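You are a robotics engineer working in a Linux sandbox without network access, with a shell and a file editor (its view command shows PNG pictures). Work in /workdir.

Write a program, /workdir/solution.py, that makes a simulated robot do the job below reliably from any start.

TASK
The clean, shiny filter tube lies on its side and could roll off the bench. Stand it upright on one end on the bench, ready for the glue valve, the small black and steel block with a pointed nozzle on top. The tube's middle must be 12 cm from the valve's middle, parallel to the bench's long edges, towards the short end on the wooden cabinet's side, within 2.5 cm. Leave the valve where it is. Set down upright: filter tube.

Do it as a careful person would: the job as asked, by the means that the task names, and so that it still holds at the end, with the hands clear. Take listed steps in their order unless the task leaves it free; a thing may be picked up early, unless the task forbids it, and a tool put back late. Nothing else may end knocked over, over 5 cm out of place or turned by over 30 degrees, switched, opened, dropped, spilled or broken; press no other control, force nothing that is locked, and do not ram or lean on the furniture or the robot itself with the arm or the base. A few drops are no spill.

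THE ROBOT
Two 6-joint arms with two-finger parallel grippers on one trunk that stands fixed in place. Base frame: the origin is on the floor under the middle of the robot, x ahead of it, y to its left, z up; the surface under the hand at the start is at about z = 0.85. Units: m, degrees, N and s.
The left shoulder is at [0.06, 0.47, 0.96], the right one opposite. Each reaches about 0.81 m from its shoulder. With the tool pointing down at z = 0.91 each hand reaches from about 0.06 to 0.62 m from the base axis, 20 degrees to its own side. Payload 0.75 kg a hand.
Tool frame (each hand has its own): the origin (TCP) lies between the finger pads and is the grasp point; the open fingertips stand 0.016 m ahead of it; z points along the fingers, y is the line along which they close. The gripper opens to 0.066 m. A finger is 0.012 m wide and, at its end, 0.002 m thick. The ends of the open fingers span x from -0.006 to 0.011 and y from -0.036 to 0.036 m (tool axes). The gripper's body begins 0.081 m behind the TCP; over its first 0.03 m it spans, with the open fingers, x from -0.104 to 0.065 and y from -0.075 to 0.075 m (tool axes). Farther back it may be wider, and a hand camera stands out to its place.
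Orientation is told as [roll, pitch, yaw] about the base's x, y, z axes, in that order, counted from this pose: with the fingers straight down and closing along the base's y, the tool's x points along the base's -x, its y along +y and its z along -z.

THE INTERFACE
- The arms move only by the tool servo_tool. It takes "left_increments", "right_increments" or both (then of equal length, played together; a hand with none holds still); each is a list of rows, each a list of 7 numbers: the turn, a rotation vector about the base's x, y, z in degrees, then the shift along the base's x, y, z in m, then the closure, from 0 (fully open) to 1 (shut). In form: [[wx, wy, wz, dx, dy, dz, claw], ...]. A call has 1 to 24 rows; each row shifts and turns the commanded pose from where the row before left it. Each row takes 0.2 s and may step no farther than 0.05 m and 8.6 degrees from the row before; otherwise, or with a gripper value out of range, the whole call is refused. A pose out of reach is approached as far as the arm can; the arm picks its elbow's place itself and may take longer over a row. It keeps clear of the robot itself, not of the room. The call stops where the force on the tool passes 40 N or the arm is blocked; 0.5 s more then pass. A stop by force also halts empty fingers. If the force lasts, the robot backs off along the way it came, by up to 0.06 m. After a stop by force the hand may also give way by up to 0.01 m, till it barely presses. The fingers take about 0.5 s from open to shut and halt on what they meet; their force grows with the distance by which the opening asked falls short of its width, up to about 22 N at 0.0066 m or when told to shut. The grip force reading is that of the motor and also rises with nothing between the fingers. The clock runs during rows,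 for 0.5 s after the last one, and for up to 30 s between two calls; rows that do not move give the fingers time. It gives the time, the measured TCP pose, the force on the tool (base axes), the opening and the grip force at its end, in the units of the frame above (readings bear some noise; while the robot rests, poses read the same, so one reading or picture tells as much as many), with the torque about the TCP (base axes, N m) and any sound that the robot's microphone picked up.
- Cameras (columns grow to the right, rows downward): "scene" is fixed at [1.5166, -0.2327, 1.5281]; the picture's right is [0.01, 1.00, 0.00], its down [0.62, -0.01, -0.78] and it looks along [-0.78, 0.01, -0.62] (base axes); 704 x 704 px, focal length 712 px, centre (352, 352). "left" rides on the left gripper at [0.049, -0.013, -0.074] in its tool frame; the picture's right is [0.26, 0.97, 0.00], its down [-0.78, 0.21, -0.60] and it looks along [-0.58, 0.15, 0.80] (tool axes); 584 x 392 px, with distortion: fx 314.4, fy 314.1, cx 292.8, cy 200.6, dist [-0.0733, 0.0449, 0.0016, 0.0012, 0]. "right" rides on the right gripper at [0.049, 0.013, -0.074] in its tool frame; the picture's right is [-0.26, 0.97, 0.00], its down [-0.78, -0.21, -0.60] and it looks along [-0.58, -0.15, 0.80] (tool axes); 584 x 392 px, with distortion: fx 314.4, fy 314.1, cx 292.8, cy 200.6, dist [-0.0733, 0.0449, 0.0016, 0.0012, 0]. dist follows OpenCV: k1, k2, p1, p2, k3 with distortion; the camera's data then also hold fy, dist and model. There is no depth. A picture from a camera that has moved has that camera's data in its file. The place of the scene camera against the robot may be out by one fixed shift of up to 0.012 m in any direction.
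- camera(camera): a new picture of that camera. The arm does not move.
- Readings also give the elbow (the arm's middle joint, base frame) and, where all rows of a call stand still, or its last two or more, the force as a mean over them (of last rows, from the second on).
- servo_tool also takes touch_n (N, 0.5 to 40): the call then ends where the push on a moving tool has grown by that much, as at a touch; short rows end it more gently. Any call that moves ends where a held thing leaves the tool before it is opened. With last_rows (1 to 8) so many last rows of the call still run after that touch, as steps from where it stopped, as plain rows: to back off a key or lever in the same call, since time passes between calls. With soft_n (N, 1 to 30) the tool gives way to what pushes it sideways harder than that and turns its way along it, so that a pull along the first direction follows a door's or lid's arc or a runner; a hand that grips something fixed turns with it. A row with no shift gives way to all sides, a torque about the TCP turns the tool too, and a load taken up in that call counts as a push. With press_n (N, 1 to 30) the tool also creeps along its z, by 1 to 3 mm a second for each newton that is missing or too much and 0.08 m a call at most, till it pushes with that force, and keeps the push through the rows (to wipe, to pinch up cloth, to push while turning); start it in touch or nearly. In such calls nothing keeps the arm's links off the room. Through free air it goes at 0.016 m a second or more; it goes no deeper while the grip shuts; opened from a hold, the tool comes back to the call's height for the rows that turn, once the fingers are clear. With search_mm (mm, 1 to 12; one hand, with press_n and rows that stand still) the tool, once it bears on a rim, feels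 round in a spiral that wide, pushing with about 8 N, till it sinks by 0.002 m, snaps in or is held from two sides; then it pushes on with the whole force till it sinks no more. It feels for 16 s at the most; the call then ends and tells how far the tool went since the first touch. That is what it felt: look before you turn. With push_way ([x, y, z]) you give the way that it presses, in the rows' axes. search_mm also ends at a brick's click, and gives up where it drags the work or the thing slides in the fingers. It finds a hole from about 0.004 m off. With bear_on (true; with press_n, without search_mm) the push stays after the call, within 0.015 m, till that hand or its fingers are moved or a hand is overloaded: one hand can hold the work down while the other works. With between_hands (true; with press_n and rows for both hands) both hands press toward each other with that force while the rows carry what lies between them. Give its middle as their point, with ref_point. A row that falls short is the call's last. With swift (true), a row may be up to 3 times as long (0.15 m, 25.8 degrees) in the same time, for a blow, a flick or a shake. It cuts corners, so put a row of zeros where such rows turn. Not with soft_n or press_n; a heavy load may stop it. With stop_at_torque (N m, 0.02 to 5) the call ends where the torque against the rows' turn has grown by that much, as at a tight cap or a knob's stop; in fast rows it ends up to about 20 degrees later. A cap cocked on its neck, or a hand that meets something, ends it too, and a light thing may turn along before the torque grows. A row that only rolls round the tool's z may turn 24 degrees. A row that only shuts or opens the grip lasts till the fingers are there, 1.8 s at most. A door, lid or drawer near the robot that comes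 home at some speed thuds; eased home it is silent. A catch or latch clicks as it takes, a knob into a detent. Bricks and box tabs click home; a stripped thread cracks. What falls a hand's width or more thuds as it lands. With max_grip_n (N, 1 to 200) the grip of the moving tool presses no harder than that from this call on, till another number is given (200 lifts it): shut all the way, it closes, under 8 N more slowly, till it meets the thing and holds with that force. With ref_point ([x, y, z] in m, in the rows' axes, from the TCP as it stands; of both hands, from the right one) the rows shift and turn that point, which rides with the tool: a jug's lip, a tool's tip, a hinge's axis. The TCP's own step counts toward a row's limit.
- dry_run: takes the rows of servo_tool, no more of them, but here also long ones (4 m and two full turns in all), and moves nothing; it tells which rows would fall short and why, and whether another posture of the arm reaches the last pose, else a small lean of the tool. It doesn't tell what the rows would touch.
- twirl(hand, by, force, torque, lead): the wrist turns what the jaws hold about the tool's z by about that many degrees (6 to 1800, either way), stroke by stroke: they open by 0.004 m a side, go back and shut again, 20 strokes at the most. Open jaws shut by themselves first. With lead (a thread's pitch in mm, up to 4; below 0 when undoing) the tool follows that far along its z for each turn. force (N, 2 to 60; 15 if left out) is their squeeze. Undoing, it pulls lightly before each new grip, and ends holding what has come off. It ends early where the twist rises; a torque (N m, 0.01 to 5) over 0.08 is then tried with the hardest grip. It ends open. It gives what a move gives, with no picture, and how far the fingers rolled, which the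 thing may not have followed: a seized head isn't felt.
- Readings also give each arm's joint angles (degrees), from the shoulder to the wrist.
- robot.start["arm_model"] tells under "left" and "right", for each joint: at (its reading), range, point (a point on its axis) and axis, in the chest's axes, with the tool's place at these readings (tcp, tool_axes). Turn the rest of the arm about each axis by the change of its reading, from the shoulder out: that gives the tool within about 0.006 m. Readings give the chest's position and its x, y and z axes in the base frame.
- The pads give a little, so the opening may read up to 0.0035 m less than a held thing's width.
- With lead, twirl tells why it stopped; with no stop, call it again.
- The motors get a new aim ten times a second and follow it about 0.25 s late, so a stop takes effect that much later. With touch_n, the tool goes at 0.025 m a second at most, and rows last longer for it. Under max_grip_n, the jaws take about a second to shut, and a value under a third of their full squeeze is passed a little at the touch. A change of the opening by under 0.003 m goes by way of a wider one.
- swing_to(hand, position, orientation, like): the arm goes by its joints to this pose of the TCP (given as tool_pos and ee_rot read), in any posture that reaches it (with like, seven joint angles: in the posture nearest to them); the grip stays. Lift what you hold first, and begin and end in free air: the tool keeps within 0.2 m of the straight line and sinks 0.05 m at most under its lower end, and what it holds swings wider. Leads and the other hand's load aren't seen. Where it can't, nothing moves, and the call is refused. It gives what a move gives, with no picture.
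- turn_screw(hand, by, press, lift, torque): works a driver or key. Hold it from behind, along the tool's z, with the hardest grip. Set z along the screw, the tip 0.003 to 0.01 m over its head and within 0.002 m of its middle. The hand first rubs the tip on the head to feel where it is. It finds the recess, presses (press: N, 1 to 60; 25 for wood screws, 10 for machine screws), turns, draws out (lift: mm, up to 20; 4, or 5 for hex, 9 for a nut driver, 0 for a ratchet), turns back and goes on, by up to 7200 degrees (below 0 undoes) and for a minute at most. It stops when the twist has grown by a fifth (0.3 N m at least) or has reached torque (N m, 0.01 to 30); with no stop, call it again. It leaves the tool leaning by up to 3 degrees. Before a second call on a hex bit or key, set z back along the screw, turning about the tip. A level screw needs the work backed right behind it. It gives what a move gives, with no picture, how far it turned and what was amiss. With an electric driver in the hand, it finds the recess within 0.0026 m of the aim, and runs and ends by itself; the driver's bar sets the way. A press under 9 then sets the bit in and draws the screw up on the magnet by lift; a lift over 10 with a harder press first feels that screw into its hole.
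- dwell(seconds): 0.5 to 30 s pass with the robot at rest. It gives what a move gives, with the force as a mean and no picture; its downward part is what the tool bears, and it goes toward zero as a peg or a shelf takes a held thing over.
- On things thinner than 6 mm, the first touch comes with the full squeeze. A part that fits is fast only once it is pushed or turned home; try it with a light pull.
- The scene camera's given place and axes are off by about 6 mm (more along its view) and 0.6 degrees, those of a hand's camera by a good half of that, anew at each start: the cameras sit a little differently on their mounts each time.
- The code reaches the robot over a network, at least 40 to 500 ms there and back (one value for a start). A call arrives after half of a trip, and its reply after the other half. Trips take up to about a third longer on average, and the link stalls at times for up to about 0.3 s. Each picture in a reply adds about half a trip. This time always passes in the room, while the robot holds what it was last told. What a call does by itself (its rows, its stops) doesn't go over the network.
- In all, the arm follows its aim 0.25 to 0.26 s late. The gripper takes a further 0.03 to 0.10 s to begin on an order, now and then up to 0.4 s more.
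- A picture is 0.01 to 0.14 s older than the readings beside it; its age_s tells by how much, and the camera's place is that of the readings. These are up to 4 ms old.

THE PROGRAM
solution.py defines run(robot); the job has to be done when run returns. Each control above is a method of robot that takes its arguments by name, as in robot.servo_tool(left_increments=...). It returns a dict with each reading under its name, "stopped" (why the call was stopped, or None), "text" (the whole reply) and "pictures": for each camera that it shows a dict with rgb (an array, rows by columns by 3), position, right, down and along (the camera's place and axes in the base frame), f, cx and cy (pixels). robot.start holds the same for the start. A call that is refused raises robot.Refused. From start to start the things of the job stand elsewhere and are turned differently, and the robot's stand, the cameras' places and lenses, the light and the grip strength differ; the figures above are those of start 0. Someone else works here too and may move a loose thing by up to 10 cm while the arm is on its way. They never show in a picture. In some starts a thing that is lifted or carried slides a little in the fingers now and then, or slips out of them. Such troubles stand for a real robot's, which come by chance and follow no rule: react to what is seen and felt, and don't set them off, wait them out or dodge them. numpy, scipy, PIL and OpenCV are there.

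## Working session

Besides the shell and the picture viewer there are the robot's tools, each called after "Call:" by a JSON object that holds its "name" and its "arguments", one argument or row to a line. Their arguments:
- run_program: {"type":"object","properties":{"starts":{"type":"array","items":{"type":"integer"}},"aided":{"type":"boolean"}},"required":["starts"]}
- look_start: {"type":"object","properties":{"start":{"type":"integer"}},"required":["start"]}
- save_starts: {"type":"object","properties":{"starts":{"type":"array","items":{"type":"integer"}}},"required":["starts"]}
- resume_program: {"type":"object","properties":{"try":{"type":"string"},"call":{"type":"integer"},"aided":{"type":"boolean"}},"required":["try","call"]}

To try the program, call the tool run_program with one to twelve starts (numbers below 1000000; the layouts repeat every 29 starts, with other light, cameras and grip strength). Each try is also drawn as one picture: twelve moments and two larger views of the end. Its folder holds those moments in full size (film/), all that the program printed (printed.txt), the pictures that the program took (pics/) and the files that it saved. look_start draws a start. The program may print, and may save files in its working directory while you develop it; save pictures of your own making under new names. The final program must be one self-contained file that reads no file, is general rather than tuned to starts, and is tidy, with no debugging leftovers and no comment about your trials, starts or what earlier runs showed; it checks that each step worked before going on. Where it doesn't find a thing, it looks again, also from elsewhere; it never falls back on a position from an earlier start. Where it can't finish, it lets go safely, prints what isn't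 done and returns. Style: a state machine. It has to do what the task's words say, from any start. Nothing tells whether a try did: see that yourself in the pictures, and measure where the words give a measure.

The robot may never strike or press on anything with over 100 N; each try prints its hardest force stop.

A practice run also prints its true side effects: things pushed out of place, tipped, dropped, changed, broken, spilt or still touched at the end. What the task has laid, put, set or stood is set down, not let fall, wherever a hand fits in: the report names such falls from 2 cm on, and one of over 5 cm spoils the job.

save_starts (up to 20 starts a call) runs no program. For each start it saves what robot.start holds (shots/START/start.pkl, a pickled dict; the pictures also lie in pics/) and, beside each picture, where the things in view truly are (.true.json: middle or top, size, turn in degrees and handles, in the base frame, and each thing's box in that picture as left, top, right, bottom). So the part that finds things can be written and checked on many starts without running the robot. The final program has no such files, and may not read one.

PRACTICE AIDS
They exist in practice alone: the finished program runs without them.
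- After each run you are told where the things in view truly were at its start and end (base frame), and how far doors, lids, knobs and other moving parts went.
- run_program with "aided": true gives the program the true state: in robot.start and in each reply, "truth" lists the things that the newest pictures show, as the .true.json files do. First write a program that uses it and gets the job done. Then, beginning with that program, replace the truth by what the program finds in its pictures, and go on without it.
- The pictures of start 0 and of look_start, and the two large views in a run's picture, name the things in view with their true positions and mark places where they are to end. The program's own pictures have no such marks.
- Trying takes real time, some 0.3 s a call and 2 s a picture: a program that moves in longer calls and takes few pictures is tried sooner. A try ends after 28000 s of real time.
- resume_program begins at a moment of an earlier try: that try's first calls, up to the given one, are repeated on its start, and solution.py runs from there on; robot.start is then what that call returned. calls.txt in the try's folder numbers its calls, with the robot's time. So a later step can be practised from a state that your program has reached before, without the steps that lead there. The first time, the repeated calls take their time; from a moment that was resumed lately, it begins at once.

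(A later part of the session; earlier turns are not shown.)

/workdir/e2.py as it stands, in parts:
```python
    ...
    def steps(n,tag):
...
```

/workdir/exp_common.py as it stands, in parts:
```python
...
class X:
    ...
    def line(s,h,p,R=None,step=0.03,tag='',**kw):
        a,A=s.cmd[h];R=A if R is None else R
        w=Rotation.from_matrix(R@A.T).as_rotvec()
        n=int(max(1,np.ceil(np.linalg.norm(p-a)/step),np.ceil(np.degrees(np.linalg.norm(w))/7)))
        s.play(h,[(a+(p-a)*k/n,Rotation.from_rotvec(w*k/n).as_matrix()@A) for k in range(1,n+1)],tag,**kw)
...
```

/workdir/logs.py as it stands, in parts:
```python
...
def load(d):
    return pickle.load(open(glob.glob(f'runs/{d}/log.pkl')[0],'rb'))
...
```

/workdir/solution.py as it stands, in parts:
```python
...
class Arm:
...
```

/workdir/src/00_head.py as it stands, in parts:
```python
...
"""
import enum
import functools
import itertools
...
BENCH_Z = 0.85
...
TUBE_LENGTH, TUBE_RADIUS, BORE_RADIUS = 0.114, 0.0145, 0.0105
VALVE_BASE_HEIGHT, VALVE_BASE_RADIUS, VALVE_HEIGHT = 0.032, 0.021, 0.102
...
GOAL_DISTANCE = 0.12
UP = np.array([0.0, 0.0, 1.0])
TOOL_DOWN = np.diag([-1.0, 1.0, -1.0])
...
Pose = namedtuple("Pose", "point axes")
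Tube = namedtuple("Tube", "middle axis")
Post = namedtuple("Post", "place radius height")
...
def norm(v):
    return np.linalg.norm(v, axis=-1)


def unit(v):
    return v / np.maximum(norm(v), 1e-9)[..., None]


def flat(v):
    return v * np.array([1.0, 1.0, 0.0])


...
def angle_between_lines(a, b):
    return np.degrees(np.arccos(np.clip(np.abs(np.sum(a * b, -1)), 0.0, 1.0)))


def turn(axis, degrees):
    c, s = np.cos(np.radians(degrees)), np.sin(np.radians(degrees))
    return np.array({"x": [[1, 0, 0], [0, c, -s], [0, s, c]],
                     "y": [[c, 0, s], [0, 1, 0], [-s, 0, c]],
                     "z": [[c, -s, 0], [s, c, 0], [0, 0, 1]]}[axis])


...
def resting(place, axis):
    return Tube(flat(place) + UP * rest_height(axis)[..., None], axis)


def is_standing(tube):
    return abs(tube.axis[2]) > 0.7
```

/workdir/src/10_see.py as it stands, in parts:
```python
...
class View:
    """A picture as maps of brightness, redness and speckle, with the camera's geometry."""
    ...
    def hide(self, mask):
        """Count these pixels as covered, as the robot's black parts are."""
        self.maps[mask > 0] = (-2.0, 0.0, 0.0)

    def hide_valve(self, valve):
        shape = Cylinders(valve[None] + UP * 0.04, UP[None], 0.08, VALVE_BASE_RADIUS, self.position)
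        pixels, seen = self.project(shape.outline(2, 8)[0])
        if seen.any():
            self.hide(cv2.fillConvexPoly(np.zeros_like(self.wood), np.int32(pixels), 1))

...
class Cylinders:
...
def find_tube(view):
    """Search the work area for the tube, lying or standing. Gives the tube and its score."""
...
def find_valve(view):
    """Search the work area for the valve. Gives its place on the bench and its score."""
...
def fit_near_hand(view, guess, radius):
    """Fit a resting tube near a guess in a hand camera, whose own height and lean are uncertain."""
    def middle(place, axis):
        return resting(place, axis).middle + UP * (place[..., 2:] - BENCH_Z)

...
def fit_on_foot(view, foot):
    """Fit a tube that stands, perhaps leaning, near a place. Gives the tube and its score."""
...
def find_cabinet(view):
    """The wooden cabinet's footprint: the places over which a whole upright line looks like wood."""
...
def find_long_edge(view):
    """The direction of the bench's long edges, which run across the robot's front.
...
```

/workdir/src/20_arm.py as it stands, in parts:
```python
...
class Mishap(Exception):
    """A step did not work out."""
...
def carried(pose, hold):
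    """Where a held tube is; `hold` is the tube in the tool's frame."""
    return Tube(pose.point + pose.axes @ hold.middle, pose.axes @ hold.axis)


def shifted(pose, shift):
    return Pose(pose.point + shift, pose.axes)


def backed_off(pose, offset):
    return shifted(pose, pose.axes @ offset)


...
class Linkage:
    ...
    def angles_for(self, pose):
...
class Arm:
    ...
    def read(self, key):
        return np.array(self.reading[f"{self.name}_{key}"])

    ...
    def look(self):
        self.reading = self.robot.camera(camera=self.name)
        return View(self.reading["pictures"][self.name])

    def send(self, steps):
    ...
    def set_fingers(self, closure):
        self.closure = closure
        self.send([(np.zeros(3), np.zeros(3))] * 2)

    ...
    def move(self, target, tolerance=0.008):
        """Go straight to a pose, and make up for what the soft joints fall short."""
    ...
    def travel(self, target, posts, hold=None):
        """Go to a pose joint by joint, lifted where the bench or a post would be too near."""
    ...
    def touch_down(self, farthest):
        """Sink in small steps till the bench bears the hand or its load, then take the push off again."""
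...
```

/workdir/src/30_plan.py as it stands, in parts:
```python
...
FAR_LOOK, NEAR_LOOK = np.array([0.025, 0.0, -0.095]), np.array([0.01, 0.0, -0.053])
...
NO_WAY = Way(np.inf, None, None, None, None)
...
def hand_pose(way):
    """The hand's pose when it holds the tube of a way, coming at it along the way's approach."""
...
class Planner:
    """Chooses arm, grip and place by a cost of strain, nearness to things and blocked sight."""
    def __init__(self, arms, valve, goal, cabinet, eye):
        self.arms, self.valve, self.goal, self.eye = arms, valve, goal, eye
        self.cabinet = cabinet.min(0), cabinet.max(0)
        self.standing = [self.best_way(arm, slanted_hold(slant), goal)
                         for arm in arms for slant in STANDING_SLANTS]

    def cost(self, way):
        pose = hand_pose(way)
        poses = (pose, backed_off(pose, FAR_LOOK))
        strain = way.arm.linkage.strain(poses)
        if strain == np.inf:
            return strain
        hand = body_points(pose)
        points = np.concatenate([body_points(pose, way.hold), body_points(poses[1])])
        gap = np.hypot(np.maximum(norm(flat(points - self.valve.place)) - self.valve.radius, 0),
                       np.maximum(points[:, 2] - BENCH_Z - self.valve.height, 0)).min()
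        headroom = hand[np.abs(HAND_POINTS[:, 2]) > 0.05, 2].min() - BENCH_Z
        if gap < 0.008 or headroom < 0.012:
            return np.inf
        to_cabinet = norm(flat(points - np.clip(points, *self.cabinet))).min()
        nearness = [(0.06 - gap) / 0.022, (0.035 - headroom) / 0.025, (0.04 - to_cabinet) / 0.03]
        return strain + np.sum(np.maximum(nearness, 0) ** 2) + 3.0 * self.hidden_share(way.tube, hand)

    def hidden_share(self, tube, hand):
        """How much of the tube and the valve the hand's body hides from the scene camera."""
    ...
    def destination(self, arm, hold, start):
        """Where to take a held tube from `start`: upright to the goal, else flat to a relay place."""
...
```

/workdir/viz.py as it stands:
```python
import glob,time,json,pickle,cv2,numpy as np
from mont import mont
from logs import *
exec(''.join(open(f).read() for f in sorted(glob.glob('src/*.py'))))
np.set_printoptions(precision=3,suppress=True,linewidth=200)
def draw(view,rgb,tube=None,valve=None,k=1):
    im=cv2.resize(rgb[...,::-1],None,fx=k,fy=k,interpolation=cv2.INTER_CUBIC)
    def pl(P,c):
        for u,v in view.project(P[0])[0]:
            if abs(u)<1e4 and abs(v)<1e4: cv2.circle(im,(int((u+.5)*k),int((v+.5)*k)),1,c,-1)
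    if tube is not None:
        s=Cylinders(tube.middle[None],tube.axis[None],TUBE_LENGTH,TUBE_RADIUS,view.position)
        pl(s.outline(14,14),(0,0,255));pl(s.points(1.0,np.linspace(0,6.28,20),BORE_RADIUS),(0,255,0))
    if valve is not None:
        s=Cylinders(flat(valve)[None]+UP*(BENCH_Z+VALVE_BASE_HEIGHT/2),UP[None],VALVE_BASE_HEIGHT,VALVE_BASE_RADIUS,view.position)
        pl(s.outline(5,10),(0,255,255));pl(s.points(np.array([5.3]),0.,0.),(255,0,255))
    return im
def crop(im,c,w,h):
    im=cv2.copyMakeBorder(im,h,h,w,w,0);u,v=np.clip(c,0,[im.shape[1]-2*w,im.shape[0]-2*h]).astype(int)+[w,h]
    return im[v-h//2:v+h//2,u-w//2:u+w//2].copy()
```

View /workdir/v/h.png

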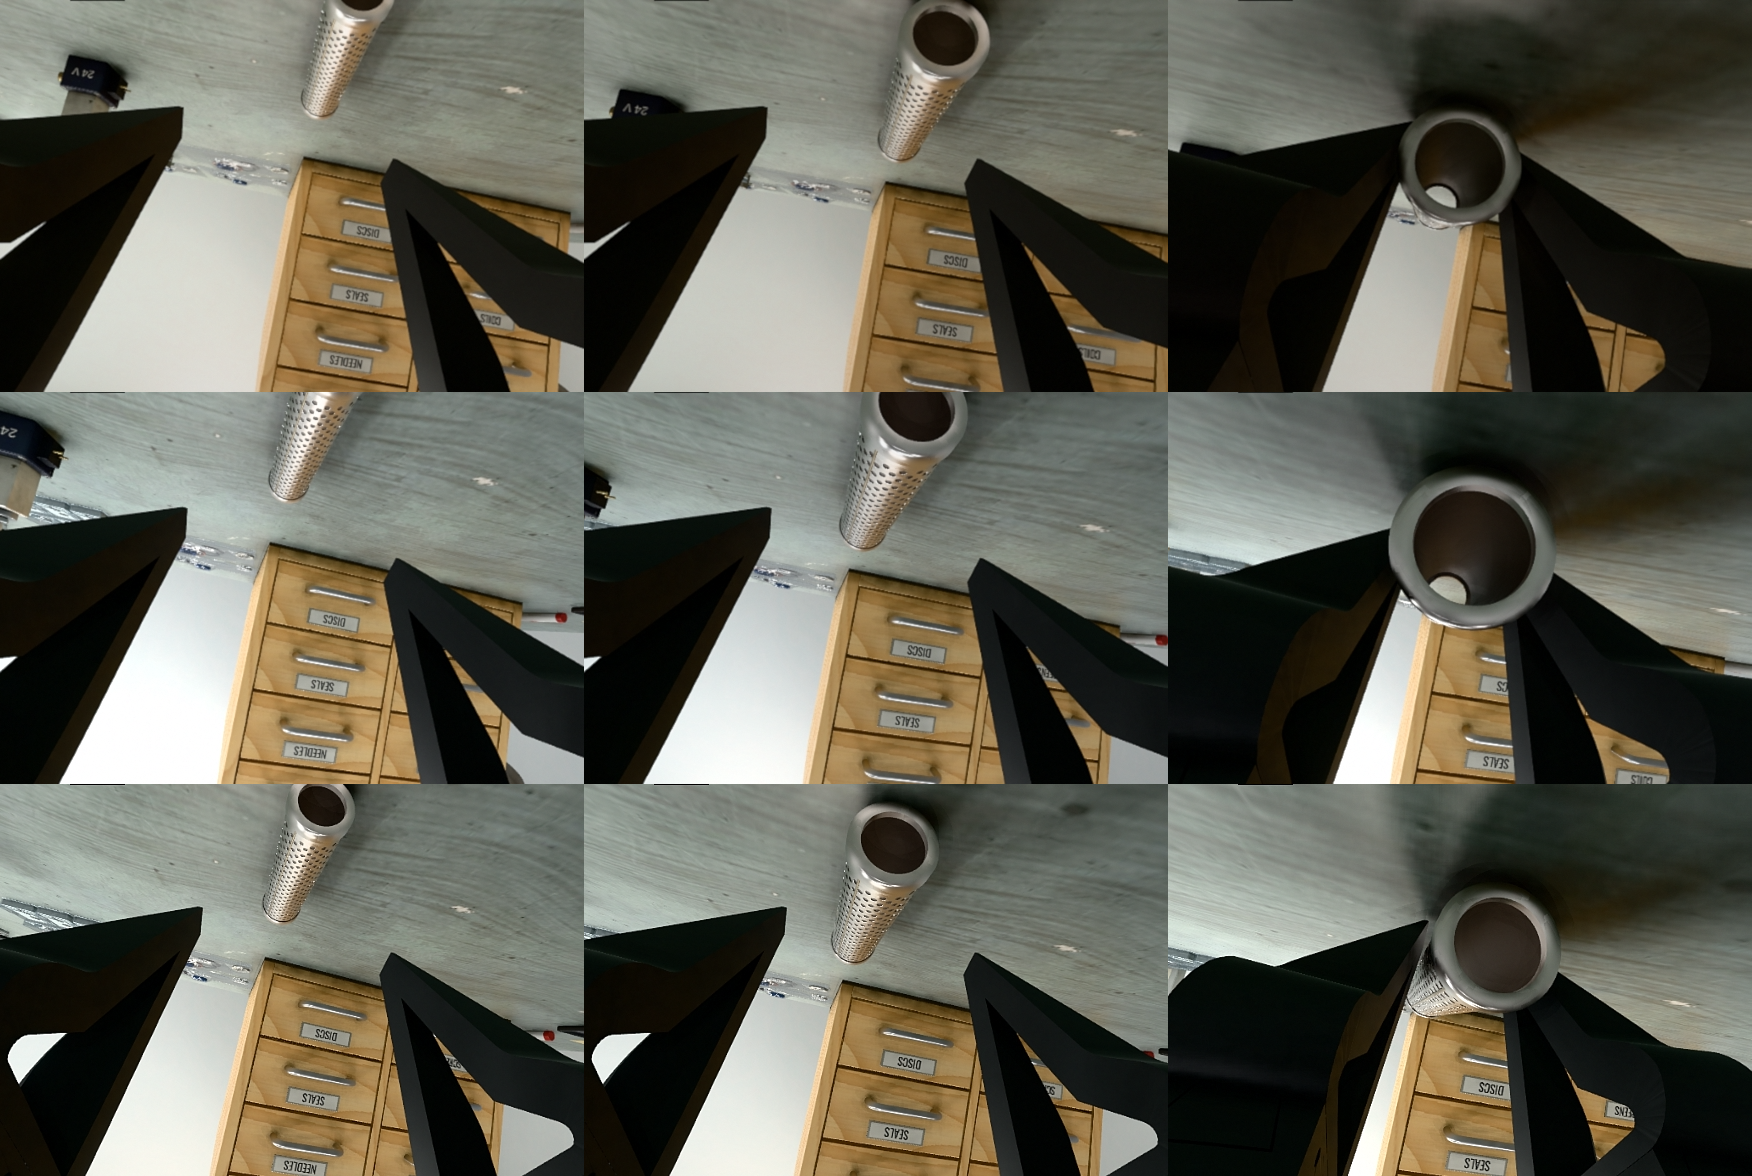

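```bash
cd /workdir; cat > src/40_job.py <<'E'


# ---------------------------------------------------------------- the job

TUBE_SURE, VALVE_SURE = 0.5, 0.65
AIM_TOLERANCE, DONE_TOLERANCE, LEAN_TOLERANCE = 0.009, 0.017, 6.0
MAX_APPROACHES, MAX_MISHAPS, MAX_CORRECTIONS = 30, 8, 5

State = enum.Enum("State", "SURVEY SEARCH PLAN APPROACH ALIGN GRIP CARRY SET_DOWN INSPECT RELEASE "
                           "RECOVER GIVE_UP END")


def same_tube(a, b, distance, degrees):
    return norm(flat(a.middle - b.middle)) < distance and angle_between_lines(a.axis, b.axis) < degrees


class Job:
    """The state machine: each state is the method of its name and returns the next state.

    Places are kept in the frame of the arms' readings; `shift` brings the scene camera into it.
    """

    def __init__(self, robot):
        self.robot = robot
        self.arms = [Arm(robot, name) for name in ("left", "right")]
        self.shift = np.zeros(3)
        self.eye = self.valve = self.cabinet = self.long_edge = self.tube = self.way = None
        self.approaches = self.mishaps = self.corrections = 0
        self.trouble = ""

    def run(self):
        state = State.SURVEY
        while state is not State.END:
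            try:
                state = getattr(self, state.name.lower())()
            except (Mishap, self.robot.Refused) as mishap:
                self.trouble = str(mishap)
                self.mishaps += 1
                state = State.RECOVER if self.mishaps < MAX_MISHAPS else State.GIVE_UP

    # What is known of the bench

    def look_at_scene(self):
        view = View(self.robot.camera(camera="scene")["pictures"]["scene"])
        view.position += self.shift
        self.eye = view.position
        if self.long_edge is None:
            self.long_edge = find_long_edge(view)
        if self.cabinet is None:
            self.cabinet = find_cabinet(view)
        return self.note_valve(view)

    def note_valve(self, view):
        """Update the valve's place from a view, and hide from it what might be taken for the tube."""
        place, score = find_valve(view)
        if score > VALVE_SURE and (self.valve is None or norm(place - self.valve.place) < 0.15):
            self.valve = Post(place, 0.03, VALVE_HEIGHT)
        if self.valve is not None:
            view.hide_valve(self.valve.place)
        view.hide(view.wood)
        return view

    def calibrate(self, by_arm, by_scene):
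        """Move the scene camera's frame so that it sees a place where the arm has it."""
        change = flat(by_arm - by_scene)
        if norm(self.shift + change) < 0.08:
            self.shift += change
            self.valve = self.valve._replace(place=self.valve.place + change)

    def goal(self):
        side = np.sign((self.cabinet.mean(0) - self.valve.place) @ self.long_edge)
        return resting(self.valve.place + side * GOAL_DISTANCE * self.long_edge, UP)

    def miss(self, tube):
        return norm(flat(tube.middle - self.goal().middle))

    def planner(self):
        return Planner(self.arms, self.valve, self.goal(), self.cabinet, self.eye)

    def posts(self):
        """What an empty hand has to keep clear of."""
        posts = [] if self.valve is None else [self.valve]
        if self.tube is not None and is_standing(self.tube):
            posts.append(Post(self.tube.middle, 0.02, TUBE_LENGTH))
        return posts

    # Moves that several states share

    def park(self, arms):
        for arm in arms:
            if norm(arm.pose.point - arm.home.point) > 0.04:
                arm.travel(arm.home, self.posts())

    def let_go(self, arm):
        """Open the fingers, by halves so that the tube can settle, and draw the hand off it."""
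        if arm.closure > 0:
            arm.set_fingers(0.45)
            arm.set_fingers(0.0)
        if arm.pose.point[2] < BENCH_Z + 0.15:
            start = arm.pose
            arm.move(shifted(start, 0.025 * UP))
            arm.move(shifted(backed_off(start, FAR_LOOK), 0.015 * UP), 0.012)

    def look_by_hand(self, radius):
        """The tube as the working hand's camera sees it, or None."""
        tube, score = fit_near_hand(self.note_wood(self.way.arm.look()), self.tube, radius)
        if score < TUBE_SURE - 0.1:
            return None
        return Tube(tube.middle, UP if is_standing(tube) else unit(flat(tube.axis)))

    def note_wood(self, view):
        return view

    def aim_at(self, tube):
        """Keep the planned grip, but on the tube as last seen. Gives the hand's pose for it."""
        self.tube = tube
        self.way = self.way._replace(tube=Tube(tube.middle, tube.axis * np.sign(tube.axis @ self.way.tube.axis)))
        return hand_pose(self.way)

    # States

    def survey(self):
        """Find tube, valve and cabinet in the scene camera, and see whether the job is done."""
        tube, score = find_tube(self.look_at_scene())
        if score < TUBE_SURE or self.valve is None or self.cabinet is None:
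            return State.SEARCH
        self.tube = tube
        if not is_standing(tube) or self.miss(tube) > DONE_TOLERANCE:
            return State.PLAN
        self.park(self.arms)
        print(f"Done: the filter tube stands {self.miss(tube) * 1000:.0f} mm from its place beside the valve.")
        return State.END

    def search(self):
        """Clear the scene camera's sight; if that does not help, look over the bench with the hands."""
        if any(norm(arm.pose.point - arm.home.point) > 0.04 for arm in self.arms):
            self.park(self.arms)
            return State.SURVEY
        sightings = [find_tube(self.look_at_scene())]
        for arm in self.arms:
            for aside in (0.5, 0.15):
                place = np.array([0.31, aside * arm.linkage.shoulder[1], BENCH_Z + 0.2])
                arm.travel(Pose(place, turn("y", -22) @ TOOL_DOWN), self.posts())
                sightings.append(find_tube(self.note_valve(arm.look())))
            self.park([arm])
        tube, score = max(sightings, key=lambda sighting: sighting[1])
        found = {"filter tube": score > TUBE_SURE - 0.1, "glue valve": self.valve is not None,
                 "cabinet": self.cabinet is not None}
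        if not all(found.values()):
            raise Mishap("not found: " + ", ".join(name for name in found if not found[name]))
        self.tube = tube
        return State.PLAN

    def plan(self):
        """Choose the arm and its grip, and move the other arm out of the way."""
        self.approaches += 1
        if self.approaches > MAX_APPROACHES:
            self.trouble = "the tube could not be gripped and placed in many attempts"
            return State.GIVE_UP
        way = self.planner().grip(self.tube)
        if way is NO_WAY or way.cost == np.inf:
            raise Mishap("the tube or its place is out of reach")
        self.way = way
        self.park(arm for arm in self.arms if arm is not way.arm)
        return State.APPROACH

    def approach(self):
        """Look at the tube from a hand's length off, and match the two cameras on it."""
        self.way.arm.travel(backed_off(hand_pose(self.way), FAR_LOOK), self.posts())
        tube = self.look_by_hand(0.13)
        if tube is None:
            return State.SURVEY
        in_scene, score = find_tube(self.look_at_scene())
        if score > TUBE_SURE and same_tube(tube, in_scene, 0.06, 12):
            self.calibrate(tube.middle, in_scene.middle)
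        as_planned = same_tube(tube, self.tube, 0.02, 8)
        self.aim_at(tube)
        return State.ALIGN if as_planned else State.PLAN

    def align(self):
        """Come close and look again; go on only if the tube has kept still."""
        arm = self.way.arm
        arm.move(backed_off(hand_pose(self.way), NEAR_LOOK))
        tube = self.look_by_hand(0.05)
        if tube is not None and same_tube(tube, self.tube, 0.016, 7):
            self.aim_at(tube)
            return State.GRIP
        arm.move(backed_off(hand_pose(self.way), FAR_LOOK))
        self.tube = tube or self.tube
        return State.PLAN

    def grip(self):
        """Bring the fingers round the tube, down to the bench if it lies, and shut them."""
        arm, pose = self.way.arm, hand_pose(self.way)
        if is_standing(self.tube):
            arm.move(pose, 0.004)
        else:
            arm.move(shifted(pose, 0.018 * UP), 0.004)
            arm.touch_down(0.045)
        arm.set_fingers(1.0)
        self.corrections = 0
        return State.CARRY

    def carry(self):
        """Take the tube, low over the bench, to just above where it is to be left."""
        arm, hold = self.way.arm, self.way.hold
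        way = self.planner().destination(arm, hold, carried(arm.pose, hold).middle)
        if way.cost == np.inf:
            raise Mishap("no place for the tube is in reach")
        self.way = way
        arm.travel(shifted(hand_pose(way), 0.022 * UP), [self.valve], hold)
        arm.move(shifted(hand_pose(way), 0.018 * UP), 0.004)
        return State.SET_DOWN

    def set_down(self):
        """Lower the tube till the bench bears it."""
        self.way.arm.touch_down(0.06)
        self.tube = self.way.tube
        return State.INSPECT if is_standing(self.tube) else State.RELEASE

    def inspect(self):
        """Check place and lean of the tube while it is still held; set it down anew if they are off."""
        arm, hold = self.way.arm, self.way.hold
        expected = carried(arm.pose, hold)
        tube, score = fit_on_foot(self.look_at_scene(), expected.middle)
        if score < TUBE_SURE:
            return State.RELEASE
        foot = resting(tube.middle - tube.axis * tube.axis[2] * TUBE_LENGTH / 2, UP)
        slack = 1.0 + 0.2 * self.corrections
        good = self.miss(foot) < slack * AIM_TOLERANCE and angle_between_lines(tube.axis, UP) < slack * LEAN_TOLERANCE
        if good or self.corrections == MAX_CORRECTIONS:
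            return State.RELEASE
        self.corrections += 1
        pose = arm.pose
        axis = pose.axes.T @ tube.axis * -np.sign(tube.axis[2])
        pivot = hold.middle - (hold.middle @ hold.axis) * hold.axis
        height = tube.middle[2] - (pose.point + pose.axes @ pivot)[2]
        hold = Tube(pivot + axis * height / (pose.axes @ axis)[2], axis)
        self.way = self.way._replace(hold=hold)
        self.calibrate(carried(pose, hold).middle, tube.middle)
        return State.CARRY

    def release(self):
        """Let go and clear the bench for a look at the result."""
        self.let_go(self.way.arm)
        self.park(self.arms)
        return State.SURVEY

    def recover(self):
        """After a mishap, go on with a tube that is still held; else start afresh."""
        if any(arm.holds_tube for arm in self.arms):
            return State.CARRY
        for arm in self.arms:
            self.let_go(arm)
        return State.SURVEY

    def give_up(self):
        """Put down what is held, draw the hands back and say what is left undone."""
        for arm in self.arms:
            if arm.holds_tube:
                with contextlib.suppress(Mishap, self.robot.Refused):
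                    arm.touch_down(0.2)
            with contextlib.suppress(Mishap, self.robot.Refused):
                self.let_go(arm)
                self.park([arm])
        print(f"Not done: the filter tube is not known to stand at its place beside the valve ({self.trouble}).")
        return State.END


def run(robot):
    Job(robot).run()
E
python - <<'E'
p='src/00_head.py';s=open(p).read()
s=s.replace("import enum\n","import contextlib\nimport enum\n")
open(p,'w').write(s)
p='src/40_job.py';s=open(p).read()
s=s.replace("self.note_wood(self.way.arm.look())","self.way.arm.look()").replace('''    def note_wood(self, view):
        return view

''','').replace("way is NO_WAY or way.cost == np.inf","way.cost == np.inf")
open(p,'w').write(s)
p='src/30_plan.py';s=open(p).read()
s=s.replace('''        return strain + np.sum(np.maximum(nearness, 0) ** 2) + 3.0 * self.hidden_share(way.tube, hand)
''','''        travel = np.abs(way.arm.linkage.angles_for(pose) - self.angles[way.arm]).max()
        return (strain + np.sum(np.maximum(nearness, 0) ** 2) + 3.0 * self.hidden_share(way.tube, hand)
                + 0.002 * travel)
''').replace('''        self.cabinet = cabinet.min(0), cabinet.max(0)
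''','''        self.cabinet = cabinet.min(0), cabinet.max(0)
        self.angles = {arm: arm.linkage.angles_for(arm.pose) for arm in arms}
''')
open(p,'w').write(s)
E
cat > dev.py <<'E'


# ---- practice-only logging
import pickle, time as _time
_run = run
def run(robot):
    log = []
    class Spy:
        start = robot.start
        Refused = robot.Refused
        def __getattr__(s, name):
            def call(**kw):
                r = getattr(robot, name)(**kw)
                keep = {k: v for k, v in r.items() if k not in ('text', 'truth', 'pictures')}
                t = r.get('truth', [])
                t = t.get('things', []) if isinstance(t, dict) else t
                keep['truth'] = [k for k in t if k['name'] in ('filter screen', 'glue valve')]
                keep['pictures'] = {c: {**p, 'rgb': cv2.imencode('.png', p['rgb'])[1]} for c, p in r.get('pictures', {}).items()}
                log.append(('call', name, kw, keep))
                return r
            return call
    job = Job(Spy())
    trace = []
    def wrap(name):
        f = getattr(job, name)
        def g():
            trace.append(name[:4]); t0 = _time.process_time()
            log.append(('state', name))
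            try:
                return f()
            except Exception as e:
                trace.append('!' + str(e)[:90]); log.append(('mishap', str(e)))
                raise
            finally:
                w = job.way
                log.append(('after', name, dict(cpu=_time.process_time() - t0, shift=job.shift.copy(), tube=job.tube and tuple(job.tube), valve=job.valve and job.valve.place,
                    way=w and (w.cost, w.arm.name, tuple(w.hold), tuple(w.tube), w.approach))))
        setattr(job, name, g)
    for s in State:
        if s is not State.END: wrap(s.name.lower())
    def spy(name):
        f = globals()[name]
        def g(*a):
            r = f(*a); log.append(('fit', name, tuple(r[0]) if isinstance(r[0], Tube) else r[0], r[1])); return r
        globals()[name] = g
    for n in ('find_tube', 'find_valve', 'fit_near_hand', 'fit_on_foot'): spy(n)
    if 'TWEAK' in globals(): TWEAK(job)
    try:
        job.run()
    finally:
        print(' '.join(trace))
        pickle.dump(log, open('log.pkl', 'wb'))
E
cat > build.sh <<'E'
#!/bin/bash
# build.sh [final] [extra]
cd /workdir
if [ "$1" = final ]; then cat src/*.py > solution.py; else cat src/*.py dev.py $2 > solution.py; fi
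python -c "import ast;ast.parse(open('solution.py').read())"
E
chmod +x build.sh; ./build.sh; python t9.py | head -12
```

```text
0 0.0s l c0.6 th52 L0 at[0.44 0.07] reach0.471 q[ 46.  47. -88.] -> l c0.5 th52 S-24 at[ 0.55 -0.01] reach0.547 q[ 41.  32. 127.]
1 0.0s l c0.2 th52 L0 at[0.44 0.12] reach0.429 q[ 50.  42. -91.] -> l c0.1 th52 S-73 at[0.49 0.07] reach0.467 q[-64.  34. -93.]
2 0.0s l c0.2 th52 L0 at[0.44 0.12] reach0.429 q[ 50.  42. -91.] -> l c0.1 th52 S-73 at[0.56 0.01] reach0.549 q[ -49.   41. -113.]
3 0.0s l c0.3 th52 L0 at[0.49 0.12] reach0.459 q[ 47.  41. -82.] -> l c0.2 th52 S-59 at[0.6  0.03] reach0.551 q[ -40.   32. -128.]
4 0.7s l c3.9 th52 L0 at[0.49 0.07] reach0.498 q[ 43.  47. -80.] -> l c3.8 th52 L0 at[0.48 0.  ] reach0.549 q[ 39.  57. -77.]
       r c0.5 th52 L0 at[0.48 0.  ] reach0.549 q[-39.  57.  77.] -> r c0.5 th52 S-5 at[ 0.6  -0.09] reach0.556 q[ -52.   51. -104.]
5 0.0s l c0.2 th52 L0 at[0.44 0.12] reach0.429 q[ 50.  42. -91.] -> l c0.1 th52 S-72 at[0.56 0.03] reach0.543 q[ -50.   40. -111.]
6 0.0s l c0.2 th52 L0 at[0.49 0.12] reach0.459 q[ 47.  41. -83.] -> l c0.1 th52 S-74 at[0.55 0.  ] reach0.547 q[ -49.   40. -112.]
7 0.0s l c0.3 th52 L0 at[0.49 0.12] reach0.459 q[ 47.  41. -83.] -> l c0.2 th52 S-56 at[0.62 0.07] reach0.548 q[ -41.   32. -127.]
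8 0.0s l c0.5 th52 L0 at[0.44 0.17] reach0.389 q[ 54.  36. -93.] -> l c0.3 th52 S-1 at[0.48 0.1 ] reach0.460 q[64. 44. 84.]
9 0.0s l c0.3 th60 L0 at[0.44 0.17] reach0.407 q[ 37.  39. -75.] -> l c0.2 th60 S-79 at[ 0.5  -0.04] reach0.538 q[-67.  37. -96.]
10 0.9s l c4.2 th52 L0 at[0.49 0.12] reach0.459 q[ 47.  41. -82.] -> l c3.9 th52 L0 at[0.48 0.  ] reach0.549 q[ 39.  57. -77.]
```

Call:
{"name": "run_program", "arguments": {
  "starts": [0,4],
  "aided": true
}}

```text
start 0: the program crashed; ended at 8 s after 5 calls; force stops 0; side effects: none; picture: runs/005_start0/film.png
truly, at the start (base frame, m): filter screen middle [0.443, 0.07, 0.864], turned -90.0 degrees; bench middle top [0.8, -0.18, 0.85], turned -90.0 degrees; glue valve nozzle middle [0.552, -0.132, 0.935], turned -90.0 degrees; glue valve middle [0.552, -0.131, 0.886], turned -90.0 degrees
truly, at the end (base frame, m): filter screen middle [0.443, 0.07, 0.864], turned -90.0 degrees; bench middle top [0.8, -0.18, 0.85], turned -90.0 degrees; glue valve nozzle middle [0.552, -0.132, 0.935], turned -90.0 degrees; glue valve middle [0.552, -0.131, 0.886], turned -90.0 degrees
surv plan appr plan !'left_ee_rot'
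Traceback (most recent call last):
  File "solution.py", line 970, in run
    job.run()
    ~~~~~~~^^
  File "solution.py", line 688, in run
    state = getattr(self, state.name.lower())()
  File "solution.py", line 951, in g
    return f()
  File "solution.py", line 810, in plan
    way = self.planner().grip(self.tube)
          ~~~~~~~~~~~~^^
  File "solution.py", line 731, in planner
    return Planner(self.arms, self.valve, self.goal(), self.cabinet, self.eye)
  File "solution.py", line 580, in __init__
    self.angles = {arm: arm.linkage.angles_for(arm.pose) for arm in arms}
                                               ^^^^^^^^
  File "solution.py", line 458, in pose
    axes = Rotation.from_euler("xyz", self.read("ee_rot"), degrees=True).as_matrix() @ TOOL_DOWN
                                      ~~~~~~~~~^^^^^^^^^^
  File "solution.py", line 454, in read
    return np.array(self.reading[f"{self.name}_{key}"])
                    ~~~~~~~~~~~~^^^^^^^^^^^^^^^^^^^^^^
KeyError: 'left_ee_rot'

start 4: the program crashed; ended at 10 s after 5 calls; force stops 0; side effects: none; picture: runs/005_start4/film.png
truly, at the start (base frame, m): filter screen middle [0.493, 0.07, 0.864], turned -90.0 degrees; bench middle top [0.85, -0.18, 0.85], turned -90.0 degrees; glue valve nozzle middle [0.603, -0.212, 0.935], turned -90.0 degrees; glue valve middle [0.603, -0.211, 0.886], turned -90.0 degrees
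truly, at the end (base frame, m): filter screen middle [0.493, 0.07, 0.864], turned -90.0 degrees; bench middle top [0.85, -0.18, 0.85], turned -90.0 degrees; glue valve nozzle middle [0.603, -0.212, 0.935], turned -90.0 degrees; glue valve middle [0.603, -0.211, 0.886], turned -90.0 degrees
surv plan appr plan !'left_ee_rot'
Traceback (most recent call last):
  File "solution.py", line 970, in run
    job.run()
    ~~~~~~~^^
  File "solution.py", line 688, in run
    state = getattr(self, state.name.lower())()
  File "solution.py", line 951, in g
    return f()
  File "solution.py", line 810, in plan
    way = self.planner().grip(self.tube)
          ~~~~~~~~~~~~^^
  File "solution.py", line 731, in planner
    return Planner(self.arms, self.valve, self.goal(), self.cabinet, self.eye)
  File "solution.py", line 580, in __init__
    self.angles = {arm: arm.linkage.angles_for(arm.pose) for arm in arms}
                                               ^^^^^^^^
  File "solution.py", line 458, in pose
    axes = Rotation.from_euler("xyz", self.read("ee_rot"), degrees=True).as_matrix() @ TOOL_DOWN
                                      ~~~~~~~~~^^^^^^^^^^
  File "solution.py", line 454, in read
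    return np.array(self.reading[f"{self.name}_{key}"])
                    ~~~~~~~~~~~~^^^^^^^^^^^^^^^^^^^^^^
KeyError: 'left_ee_rot'
```

```bash
cd /workdir; python - <<'E'
p='src/20_arm.py';s=open(p).read()
s=s.replace('''        self.reading = self.robot.camera(camera=self.name)
        return View(self.reading["pictures"][self.name])
''','''        return View(self.robot.camera(camera=self.name)["pictures"][self.name])
''')
open(p,'w').write(s)
E
./build.sh
cat > show.py <<'E'
import sys,pickle,glob,numpy as np
np.set_printoptions(precision=3,suppress=True,linewidth=220)
def mm(v): return '(%s)'%' '.join('%.0f'%(1000*x) for x in v)
def tb(t):
    if t is None: return None
    m,a=t
    return mm(m-[0,0,.85])+(' lean%.0f'%np.degrees(np.arccos(min(1,abs(a[2])))) if abs(a[2])>.7 else ' yaw%.0f tilt%.0f'%((np.degrees(np.arctan2(a[1],a[0]))+90)%180-90,np.degrees(np.arcsin(a[2]*np.sign(a[0])))))
def truth(r):
    T={k['name']:k for k in r.get('truth',[])}
    f=T.get('filter screen')
    return '' if not f else 'T'+mm(np.array(f['centre'])-[0,0,.85])+' y%.0f t%s'%((f['yaw']+180)%180-90,f.get('tilt'))
def show(d,verbose):
    L=pickle.load(open(glob.glob(f'runs/{d}/log.pkl')[0],'rb'));last={};line=[];n=0
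    for e in L:
        if e[0]=='state': line=[e[1].upper()];steps=[]
        elif e[0]=='call':
            n+=1
            _,name,kw,r=e
            if name=='servo_tool':
                h='left' if 'left_increments' in kw else 'right';rows=np.array(kw[h+'_increments']);last=r;lh=h
                p=np.array(r[h+'_tool_pos'])-[0,0,.85]
                if len(rows)==1 and abs(rows[0,5]+.004)<1e-9: 
                    steps.append('%.1f/%.0f'%(p[2]*1000,r[h+'_wrist_force'][2]))
                elif verbose: line.append('\n    #%d t%.1f %s n%d d%s c%.1f -> %s w%.1f F%s %s'%(n,r['t'],h[0],len(rows),mm(rows[:,3:6].sum(0)),rows[-1,6],mm(p),r[h+'_gripper_width']*1000,np.round(r[h+'_wrist_force']),truth(r)))
                if r['stopped']: line.append('STOP '+r['stopped'])
                line+= ['KEY '+k for k in r if 'reach' in k]
            elif r['truth']: line.append(truth(r))
        elif e[0]=='fit': line.append('%s %s %.2f;'%(e[1][-5:],tb(e[2]) if isinstance(e[2],tuple) else None if e[2] is None else mm(e[2][:2]),e[3]))
        elif e[0]=='mishap': line.append('!!'+e[1])
        elif e[0]=='after':
            a=e[2]
            if e[1] in('plan','carry') and a['way']:
                c,arm,hold,tube,app=a['way'];line.append('%s c%.1f th%.0f %s az%.0f'%(arm,c,np.degrees(np.arccos(hold[1][2])),tb(tube),np.degrees(np.arctan2(app[1],app[0]))))
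            if e[1] in('approach','inspect'): line.append('shift'+mm(a['shift'][:2]))
            if steps: line.append(' '.join(steps))
            if last and e[1] in('grip','carry','set_down','release'): line.append('| #%d t%.0f p%s w%.1f %s'%(n,last['t'],mm(np.array(last[lh+'_tool_pos'])-[0,0,.85]),last[lh+'_gripper_width']*1000,truth(last)))
            print(' ',*line)
if __name__=='__main__':
    for d in sys.argv[1:]:
        if d=='-v': continue
        for f in sorted(glob.glob(f'runs/{d}')):
            print(f);show(f[5:],'-v' in sys.argv)
E
```

```text
(no output)
```

Call:
{"name": "run_program", "arguments": {
  "starts": [0,4],
  "aided": true
}}

```text
start 0: the program ran to its end; ended at 64 s after 53 calls; force stops 0; side effects: none; picture: runs/006_start0/film.png
truly, at the start (base frame, m): filter screen middle [0.443, 0.07, 0.864], turned -90.0 degrees; bench middle top [0.8, -0.18, 0.85], turned -90.0 degrees; glue valve nozzle middle [0.552, -0.132, 0.935], turned -90.0 degrees; glue valve middle [0.552, -0.131, 0.886], turned -90.0 degrees
truly, at the end (base frame, m): filter screen middle [0.561, -0.011, 0.907], turned 85.0 degrees; bench middle top [0.8, -0.18, 0.85], turned -90.0 degrees; glue valve nozzle middle [0.552, -0.132, 0.935], turned -90.0 degrees; glue valve middle [0.552, -0.131, 0.886], turned -90.0 degrees
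truly, parts that move: discs drawer slides from 0 (shut) to 190 (open) mm: 0 at the start, 0 to 0 on the way, 0 at the end; seals drawer slides from 0 (shut) to 190 (open) mm: 0 at the start, 0 to 0 on the way, 0 at the end; needle case lid turns from 0 (shut) to 170 (open) degrees: -0 at the start, -0 to -0 on the way, -0 at the end; needle case lid turns from 0 (shut) to 170 (open) degrees: -0 at the start, -0 to -0 on the way, -0 at the end; needle case lid turns from 0 (shut) to 170 (open) degrees: -0 at the start, -0 to -0 on the way, -0 at the end; nozzle case lid turns from 0 (shut) to 170 (open) degrees: -0 at the start, -0 to -0 on the way, -0 at the end; coils drawer slides from 0 (shut) to 190 (open) mm: 0 at the start, 0 to 0 on the way, 0 at the end
Done: the filter tube stands 9 mm from its place beside the valve.
surv plan appr plan appr alig grip carr set_ insp rele surv

start 4: the program ran to its end; ended at 120 s after 80 calls; force stops 0; side effects: none; picture: runs/006_start4/film.png
truly, at the start (base frame, m): filter screen middle [0.493, 0.07, 0.864], turned -90.0 degrees; bench middle top [0.85, -0.18, 0.85], turned -90.0 degrees; glue valve nozzle middle [0.603, -0.212, 0.935], turned -90.0 degrees; glue valve middle [0.603, -0.211, 0.886], turned -90.0 degrees
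truly, at the end (base frame, m): filter screen middle [0.61, -0.101, 0.907], turned 100.0 degrees; bench middle top [0.85, -0.18, 0.85], turned -90.0 degrees; glue valve nozzle middle [0.603, -0.212, 0.935], turned -90.0 degrees; glue valve middle [0.603, -0.211, 0.886], turned -90.0 degrees
truly, parts that move: needle case lid turns from 0 (shut) to 170 (open) degrees: -0 at the start, -0 to -0 on the way, -0 at the end; needle case lid turns from 0 (shut) to 170 (open) degrees: -0 at the start, -0 to -0 on the way, -0 at the end; needle case lid turns from 0 (shut) to 170 (open) degrees: -0 at the start, -0 to -0 on the way, -0 at the end; nozzle case lid turns from 0 (shut) to 170 (open) degrees: -0 at the start, -0 to -0 on the way, -0 at the end; parts scale tare button slides from 0 (shut) to 2 (open) mm: -0 at the start, -0 to -0 on the way, -0 at the end
Done: the filter tube stands 11 mm from its place beside the valve.
surv plan appr plan appr plan appr alig grip carr set_ rele surv plan appr alig grip carr set_ insp rele surv
```

```bash
cd /workdir; python show.py 006_start0 -v; python show.py 006_start4
```

```text
runs/006_start0
  SURVEY T(443 70 14) y0 t90 valve (540 -136) 0.96; _tube (428 65 14) yaw0 tilt0 0.96;
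  PLAN 
    #2 t4.2 r n13 d(-107 -272 36) c0.0 -> (236 -366 227) w66.1 F[10.  8.  6.] T(443 70 14) y0 t90 left c0.6 th52 (428 65 14) yaw0 tilt0 az-180
  APPROACH 
    #3 t7.0 l n10 d(-2 -63 -108) c0.0 -> (330 67 85) w66.2 F[ 1. -2.  6.] T(443 70 14) y0 t90 T(443 70 14) y0 t90 _hand (460 100 -3) yaw5 tilt0 0.70; T(443 70 14) y0 t90 valve (540 -136) 0.95; _tube (428 65 14) yaw0 tilt0 0.95; shift(32 35)
  PLAN left c0.8 th60 (460 100 -3) yaw5 tilt0 az-180
  APPROACH 
    #6 t9.8 l n4 d(40 25 -14) c0.0 -> (366 93 68) w66.2 F[-8. 13.  0.] T(443 70 14) y0 t90 T(443 70 14) y0 t90 _hand (458 94 -2) yaw6 tilt0 0.77; T(443 70 14) y0 t90 valve (573 -101) 0.95; _tube (460 100 14) yaw0 tilt0 0.96; shift(29 29)
  ALIGN 
    #9 t12.5 l n2 d(36 -5 -25) c0.0 -> (401 87 42) w66.2 F[-8. 12.  2.] T(443 70 14) y0 t90 T(443 70 14) y0 t90 _hand (455 90 3) yaw5 tilt-1 0.76;
  GRIP 
    #11 t13.9 l n2 d(33 1 -17) c0.0 -> (432 88 25) w66.2 F[-9. 13.  3.] T(443 70 14) y0 t90 
    #18 t19.5 l n1 d(0 0 15) c0.0 -> (436 85 13) w65.9 F[-3.  5. -1.] T(443 70 14) y0 t90 
    #19 t20.7 l n2 d(0 0 0) c1.0 -> (435 86 13) w27.4 F[ 0. -1.  3.] T(443 69 14) y0 t90 23.2/3 20.2/5 15.7/6 13.2/8 13.2/12 13.3/16 | #19 t21 p(435 86 13) w27.4 T(443 69 14) y0 t90
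  CARRY 
    #20 t21.7 l n2 d(0 -0 31) c1.0 -> (432 88 23) w27.4 F[ -0.  -2. -10.] T(441 73 25) y1 t89 
    #21 t22.5 l n1 d(2 -2 21) c1.0 -> (435 86 44) w27.4 F[ 2. -1. -9.] T(444 70 46) y1 t90 
    #22 t28.1 l n24 d(92 -49 41) c1.0 -> (529 34 105) w27.4 F[-14.  17.  -2.] T(522 5 101) y56 t52 
    #23 t31.5 l n14 d(39 -22 15) c1.0 -> (570 10 120) w27.4 F[-5.  4.  4.] T(560 -10 113) y-2 t3 
    #24 t32.3 l n1 d(-4 4 -20) c1.0 -> (566 15 76) w27.4 F[ 13. -18.  -4.] T(554 -7 67) y-5 t4 
    #25 t33.1 l n1 d(-0 -1 24) c1.0 -> (567 14 90) w27.4 F[ 11. -14.  -5.] T(555 -8 82) y-5 t5 left c0.6 th60 (570 13 57) lean0 az-12 | #25 t33 p(567 14 90) w27.4 T(555 -8 82) y-5 t5
  SET_DOWN 
    #43 t47.9 l n1 d(0 0 18) c1.0 -> (568 14 69) w27.4 F[1. 1. 1.] T(554 -10 58) y-6 t7 92.5/-5 92.7/-3 92.3/-1 92.0/-1 91.5/-0 88.9/1 88.6/2 88.3/3 86.9/4 85.1/4 81.3/5 77.4/5 73.8/5 71.3/5 69.3/7 69.4/8 69.2/9 | #43 t48 p(568 14 69) w27.4 T(554 -10 58) y-6 t7
  INSPECT T(554 -10 58) y-6 t7 valve (570 -107) 0.95; _foot (571 14 58) lean4 0.70; shift(29 29)
  RELEASE 
    #45 t49.7 l n2 d(0 0 0) c0.5 -> (566 14 67) w36.5 F[ 2. -0.  0.] T(559 -11 57) y-5 t1 
    #46 t50.9 l n2 d(0 0 0) c0.0 -> (566 14 67) w65.7 F[-1.  4.  1.] T(561 -11 57) y-5 t0 
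    #47 t51.8 l n1 d(0 0 25) c0.0 -> (563 16 65) w65.7 F[ 2. -1. -9.] T(561 -11 57) y-5 t0 
    #48 t52.6 l n1 d(3 -2 27) c0.0 -> (566 12 93) w65.7 F[ 1. -2. -8.] T(561 -11 57) y-5 t0 
    #49 t54.0 l n4 d(-70 18 57) c0.0 -> (503 25 162) w65.7 F[ 12. -16.  -4.] T(561 -11 57) y-5 t0 
    #50 t59.4 l n24 d(-116 279 56) c0.0 -> (387 304 235) w65.7 F[ 11. -11.   3.] T(561 -11 57) y-5 t0 
    #51 t62.8 l n14 d(-154 66 2) c0.0 -> (231 373 246) w65.7 F[ 9. -7.  7.] T(561 -11 57) y-5 t0 
    #52 t63.6 l n1 d(2 -3 -26) c0.0 -> (233 371 221) w65.7 F[10. -5.  7.] T(561 -11 57) y-5 t0 | #52 t64 p(233 371 221) w65.7 T(561 -11 57) y-5 t0
  SURVEY T(561 -11 57) y-5 t0 valve (570 -107) 0.95; _tube (578 12 57) lean0 0.85;
runs/006_start4
  SURVEY T(493 70 14) y0 t90 valve (595 -193) 0.78; _tube (483 92 14) yaw-0 tilt0 0.70;
  PLAN left c3.4 th60 (483 92 14) yaw-0 tilt0 az-180
  APPROACH T(493 70 14) y0 t90 _hand (518 73 6) yaw-0 tilt3 0.92; T(493 70 14) y0 t90 valve (595 -193) 0.78; _tube (483 92 14) yaw-0 tilt0 0.71; shift(36 -19)
  PLAN left c4.1 th52 (518 73 6) yaw-0 tilt0 az-180
  APPROACH T(419 68 15) y0 t90 _hand (450 72 6) yaw-1 tilt2 0.55; T(419 68 15) y0 t90 valve (631 -212) 0.78; _tube (444 69 14) yaw1 tilt0 0.68; shift(41 -16)
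  PLAN left c3.9 th60 (450 72 6) yaw-1 tilt0 az-180
  APPROACH T(419 68 15) y0 t90 _hand (441 71 9) yaw-1 tilt4 0.86; T(419 68 15) y0 t90 valve (636 -209) 0.78; _tube (450 72 14) yaw0 tilt0 0.72; shift(32 -17)
  ALIGN T(419 68 15) y0 t90 _hand (439 71 9) yaw-0 tilt3 0.88;
  GRIP 30.0/6 28.1/6 23.6/6 20.0/6 19.8/13 19.7/17 | #23 t33 p(418 68 19) w27.4 T(420 69 15) y1 t90
  CARRY left c3.7 th60 (390 30 14) yaw0 tilt0 az-180 | #28 t40 p(369 30 36) w27.4 T(370 31 32) y1 t90
  SET_DOWN 32.1/5 28.3/5 25.1/4 20.6/6 19.3/8 19.2/14 | #35 t47 p(370 28 19) w27.3 T(371 29 15) y0 t90
  RELEASE | #42 t60 p(232 372 221) w65.9 T(370 26 15) y0 t90
  SURVEY T(370 26 15) y0 t90 valve (627 -210) 0.78; _tube (392 34 14) yaw-1 tilt0 0.72;
  PLAN right c0.6 th60 (392 34 14) yaw-1 tilt0 az-180
  APPROACH T(370 26 15) y0 t90 _hand (377 29 11) yaw-0 tilt3 0.86; T(370 26 15) y0 t90 valve (627 -210) 0.77; _tube (392 33 14) yaw-1 tilt0 0.74; shift(18 -22)
  ALIGN T(370 26 15) y0 t90 _hand (377 29 11) yaw-0 tilt3 0.87;
  GRIP 26.7/4 22.2/4 20.3/6 20.2/8 20.1/12 | #56 t80 p(356 27 20) w27.6 T(370 26 14) y0 t90
  CARRY right c0.5 th60 (613 -94 57) lean0 az-6 | #62 t94 p(610 -93 97) w27.6 T(614 -96 81) y4 t1
  SET_DOWN 94.8/-4 92.1/-4 89.9/-3 90.7/-2 87.2/-2 87.6/0 86.4/0 86.9/4 | #71 t104 p(607 -96 84) w27.6 T(612 -99 67) y4 t1
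  INSPECT T(612 -99 67) y4 t1 valve (613 -214) 0.75; _foot (615 -92 57) lean2 0.77; shift(18 -22)
  RELEASE | #79 t120 p(233 -373 220) w65.8 T(610 -101 57) y10 t0
  SURVEY T(610 -101 57) y10 t0 valve (613 -214) 0.77; _tube (619 -104 57) lean0 0.83;
```

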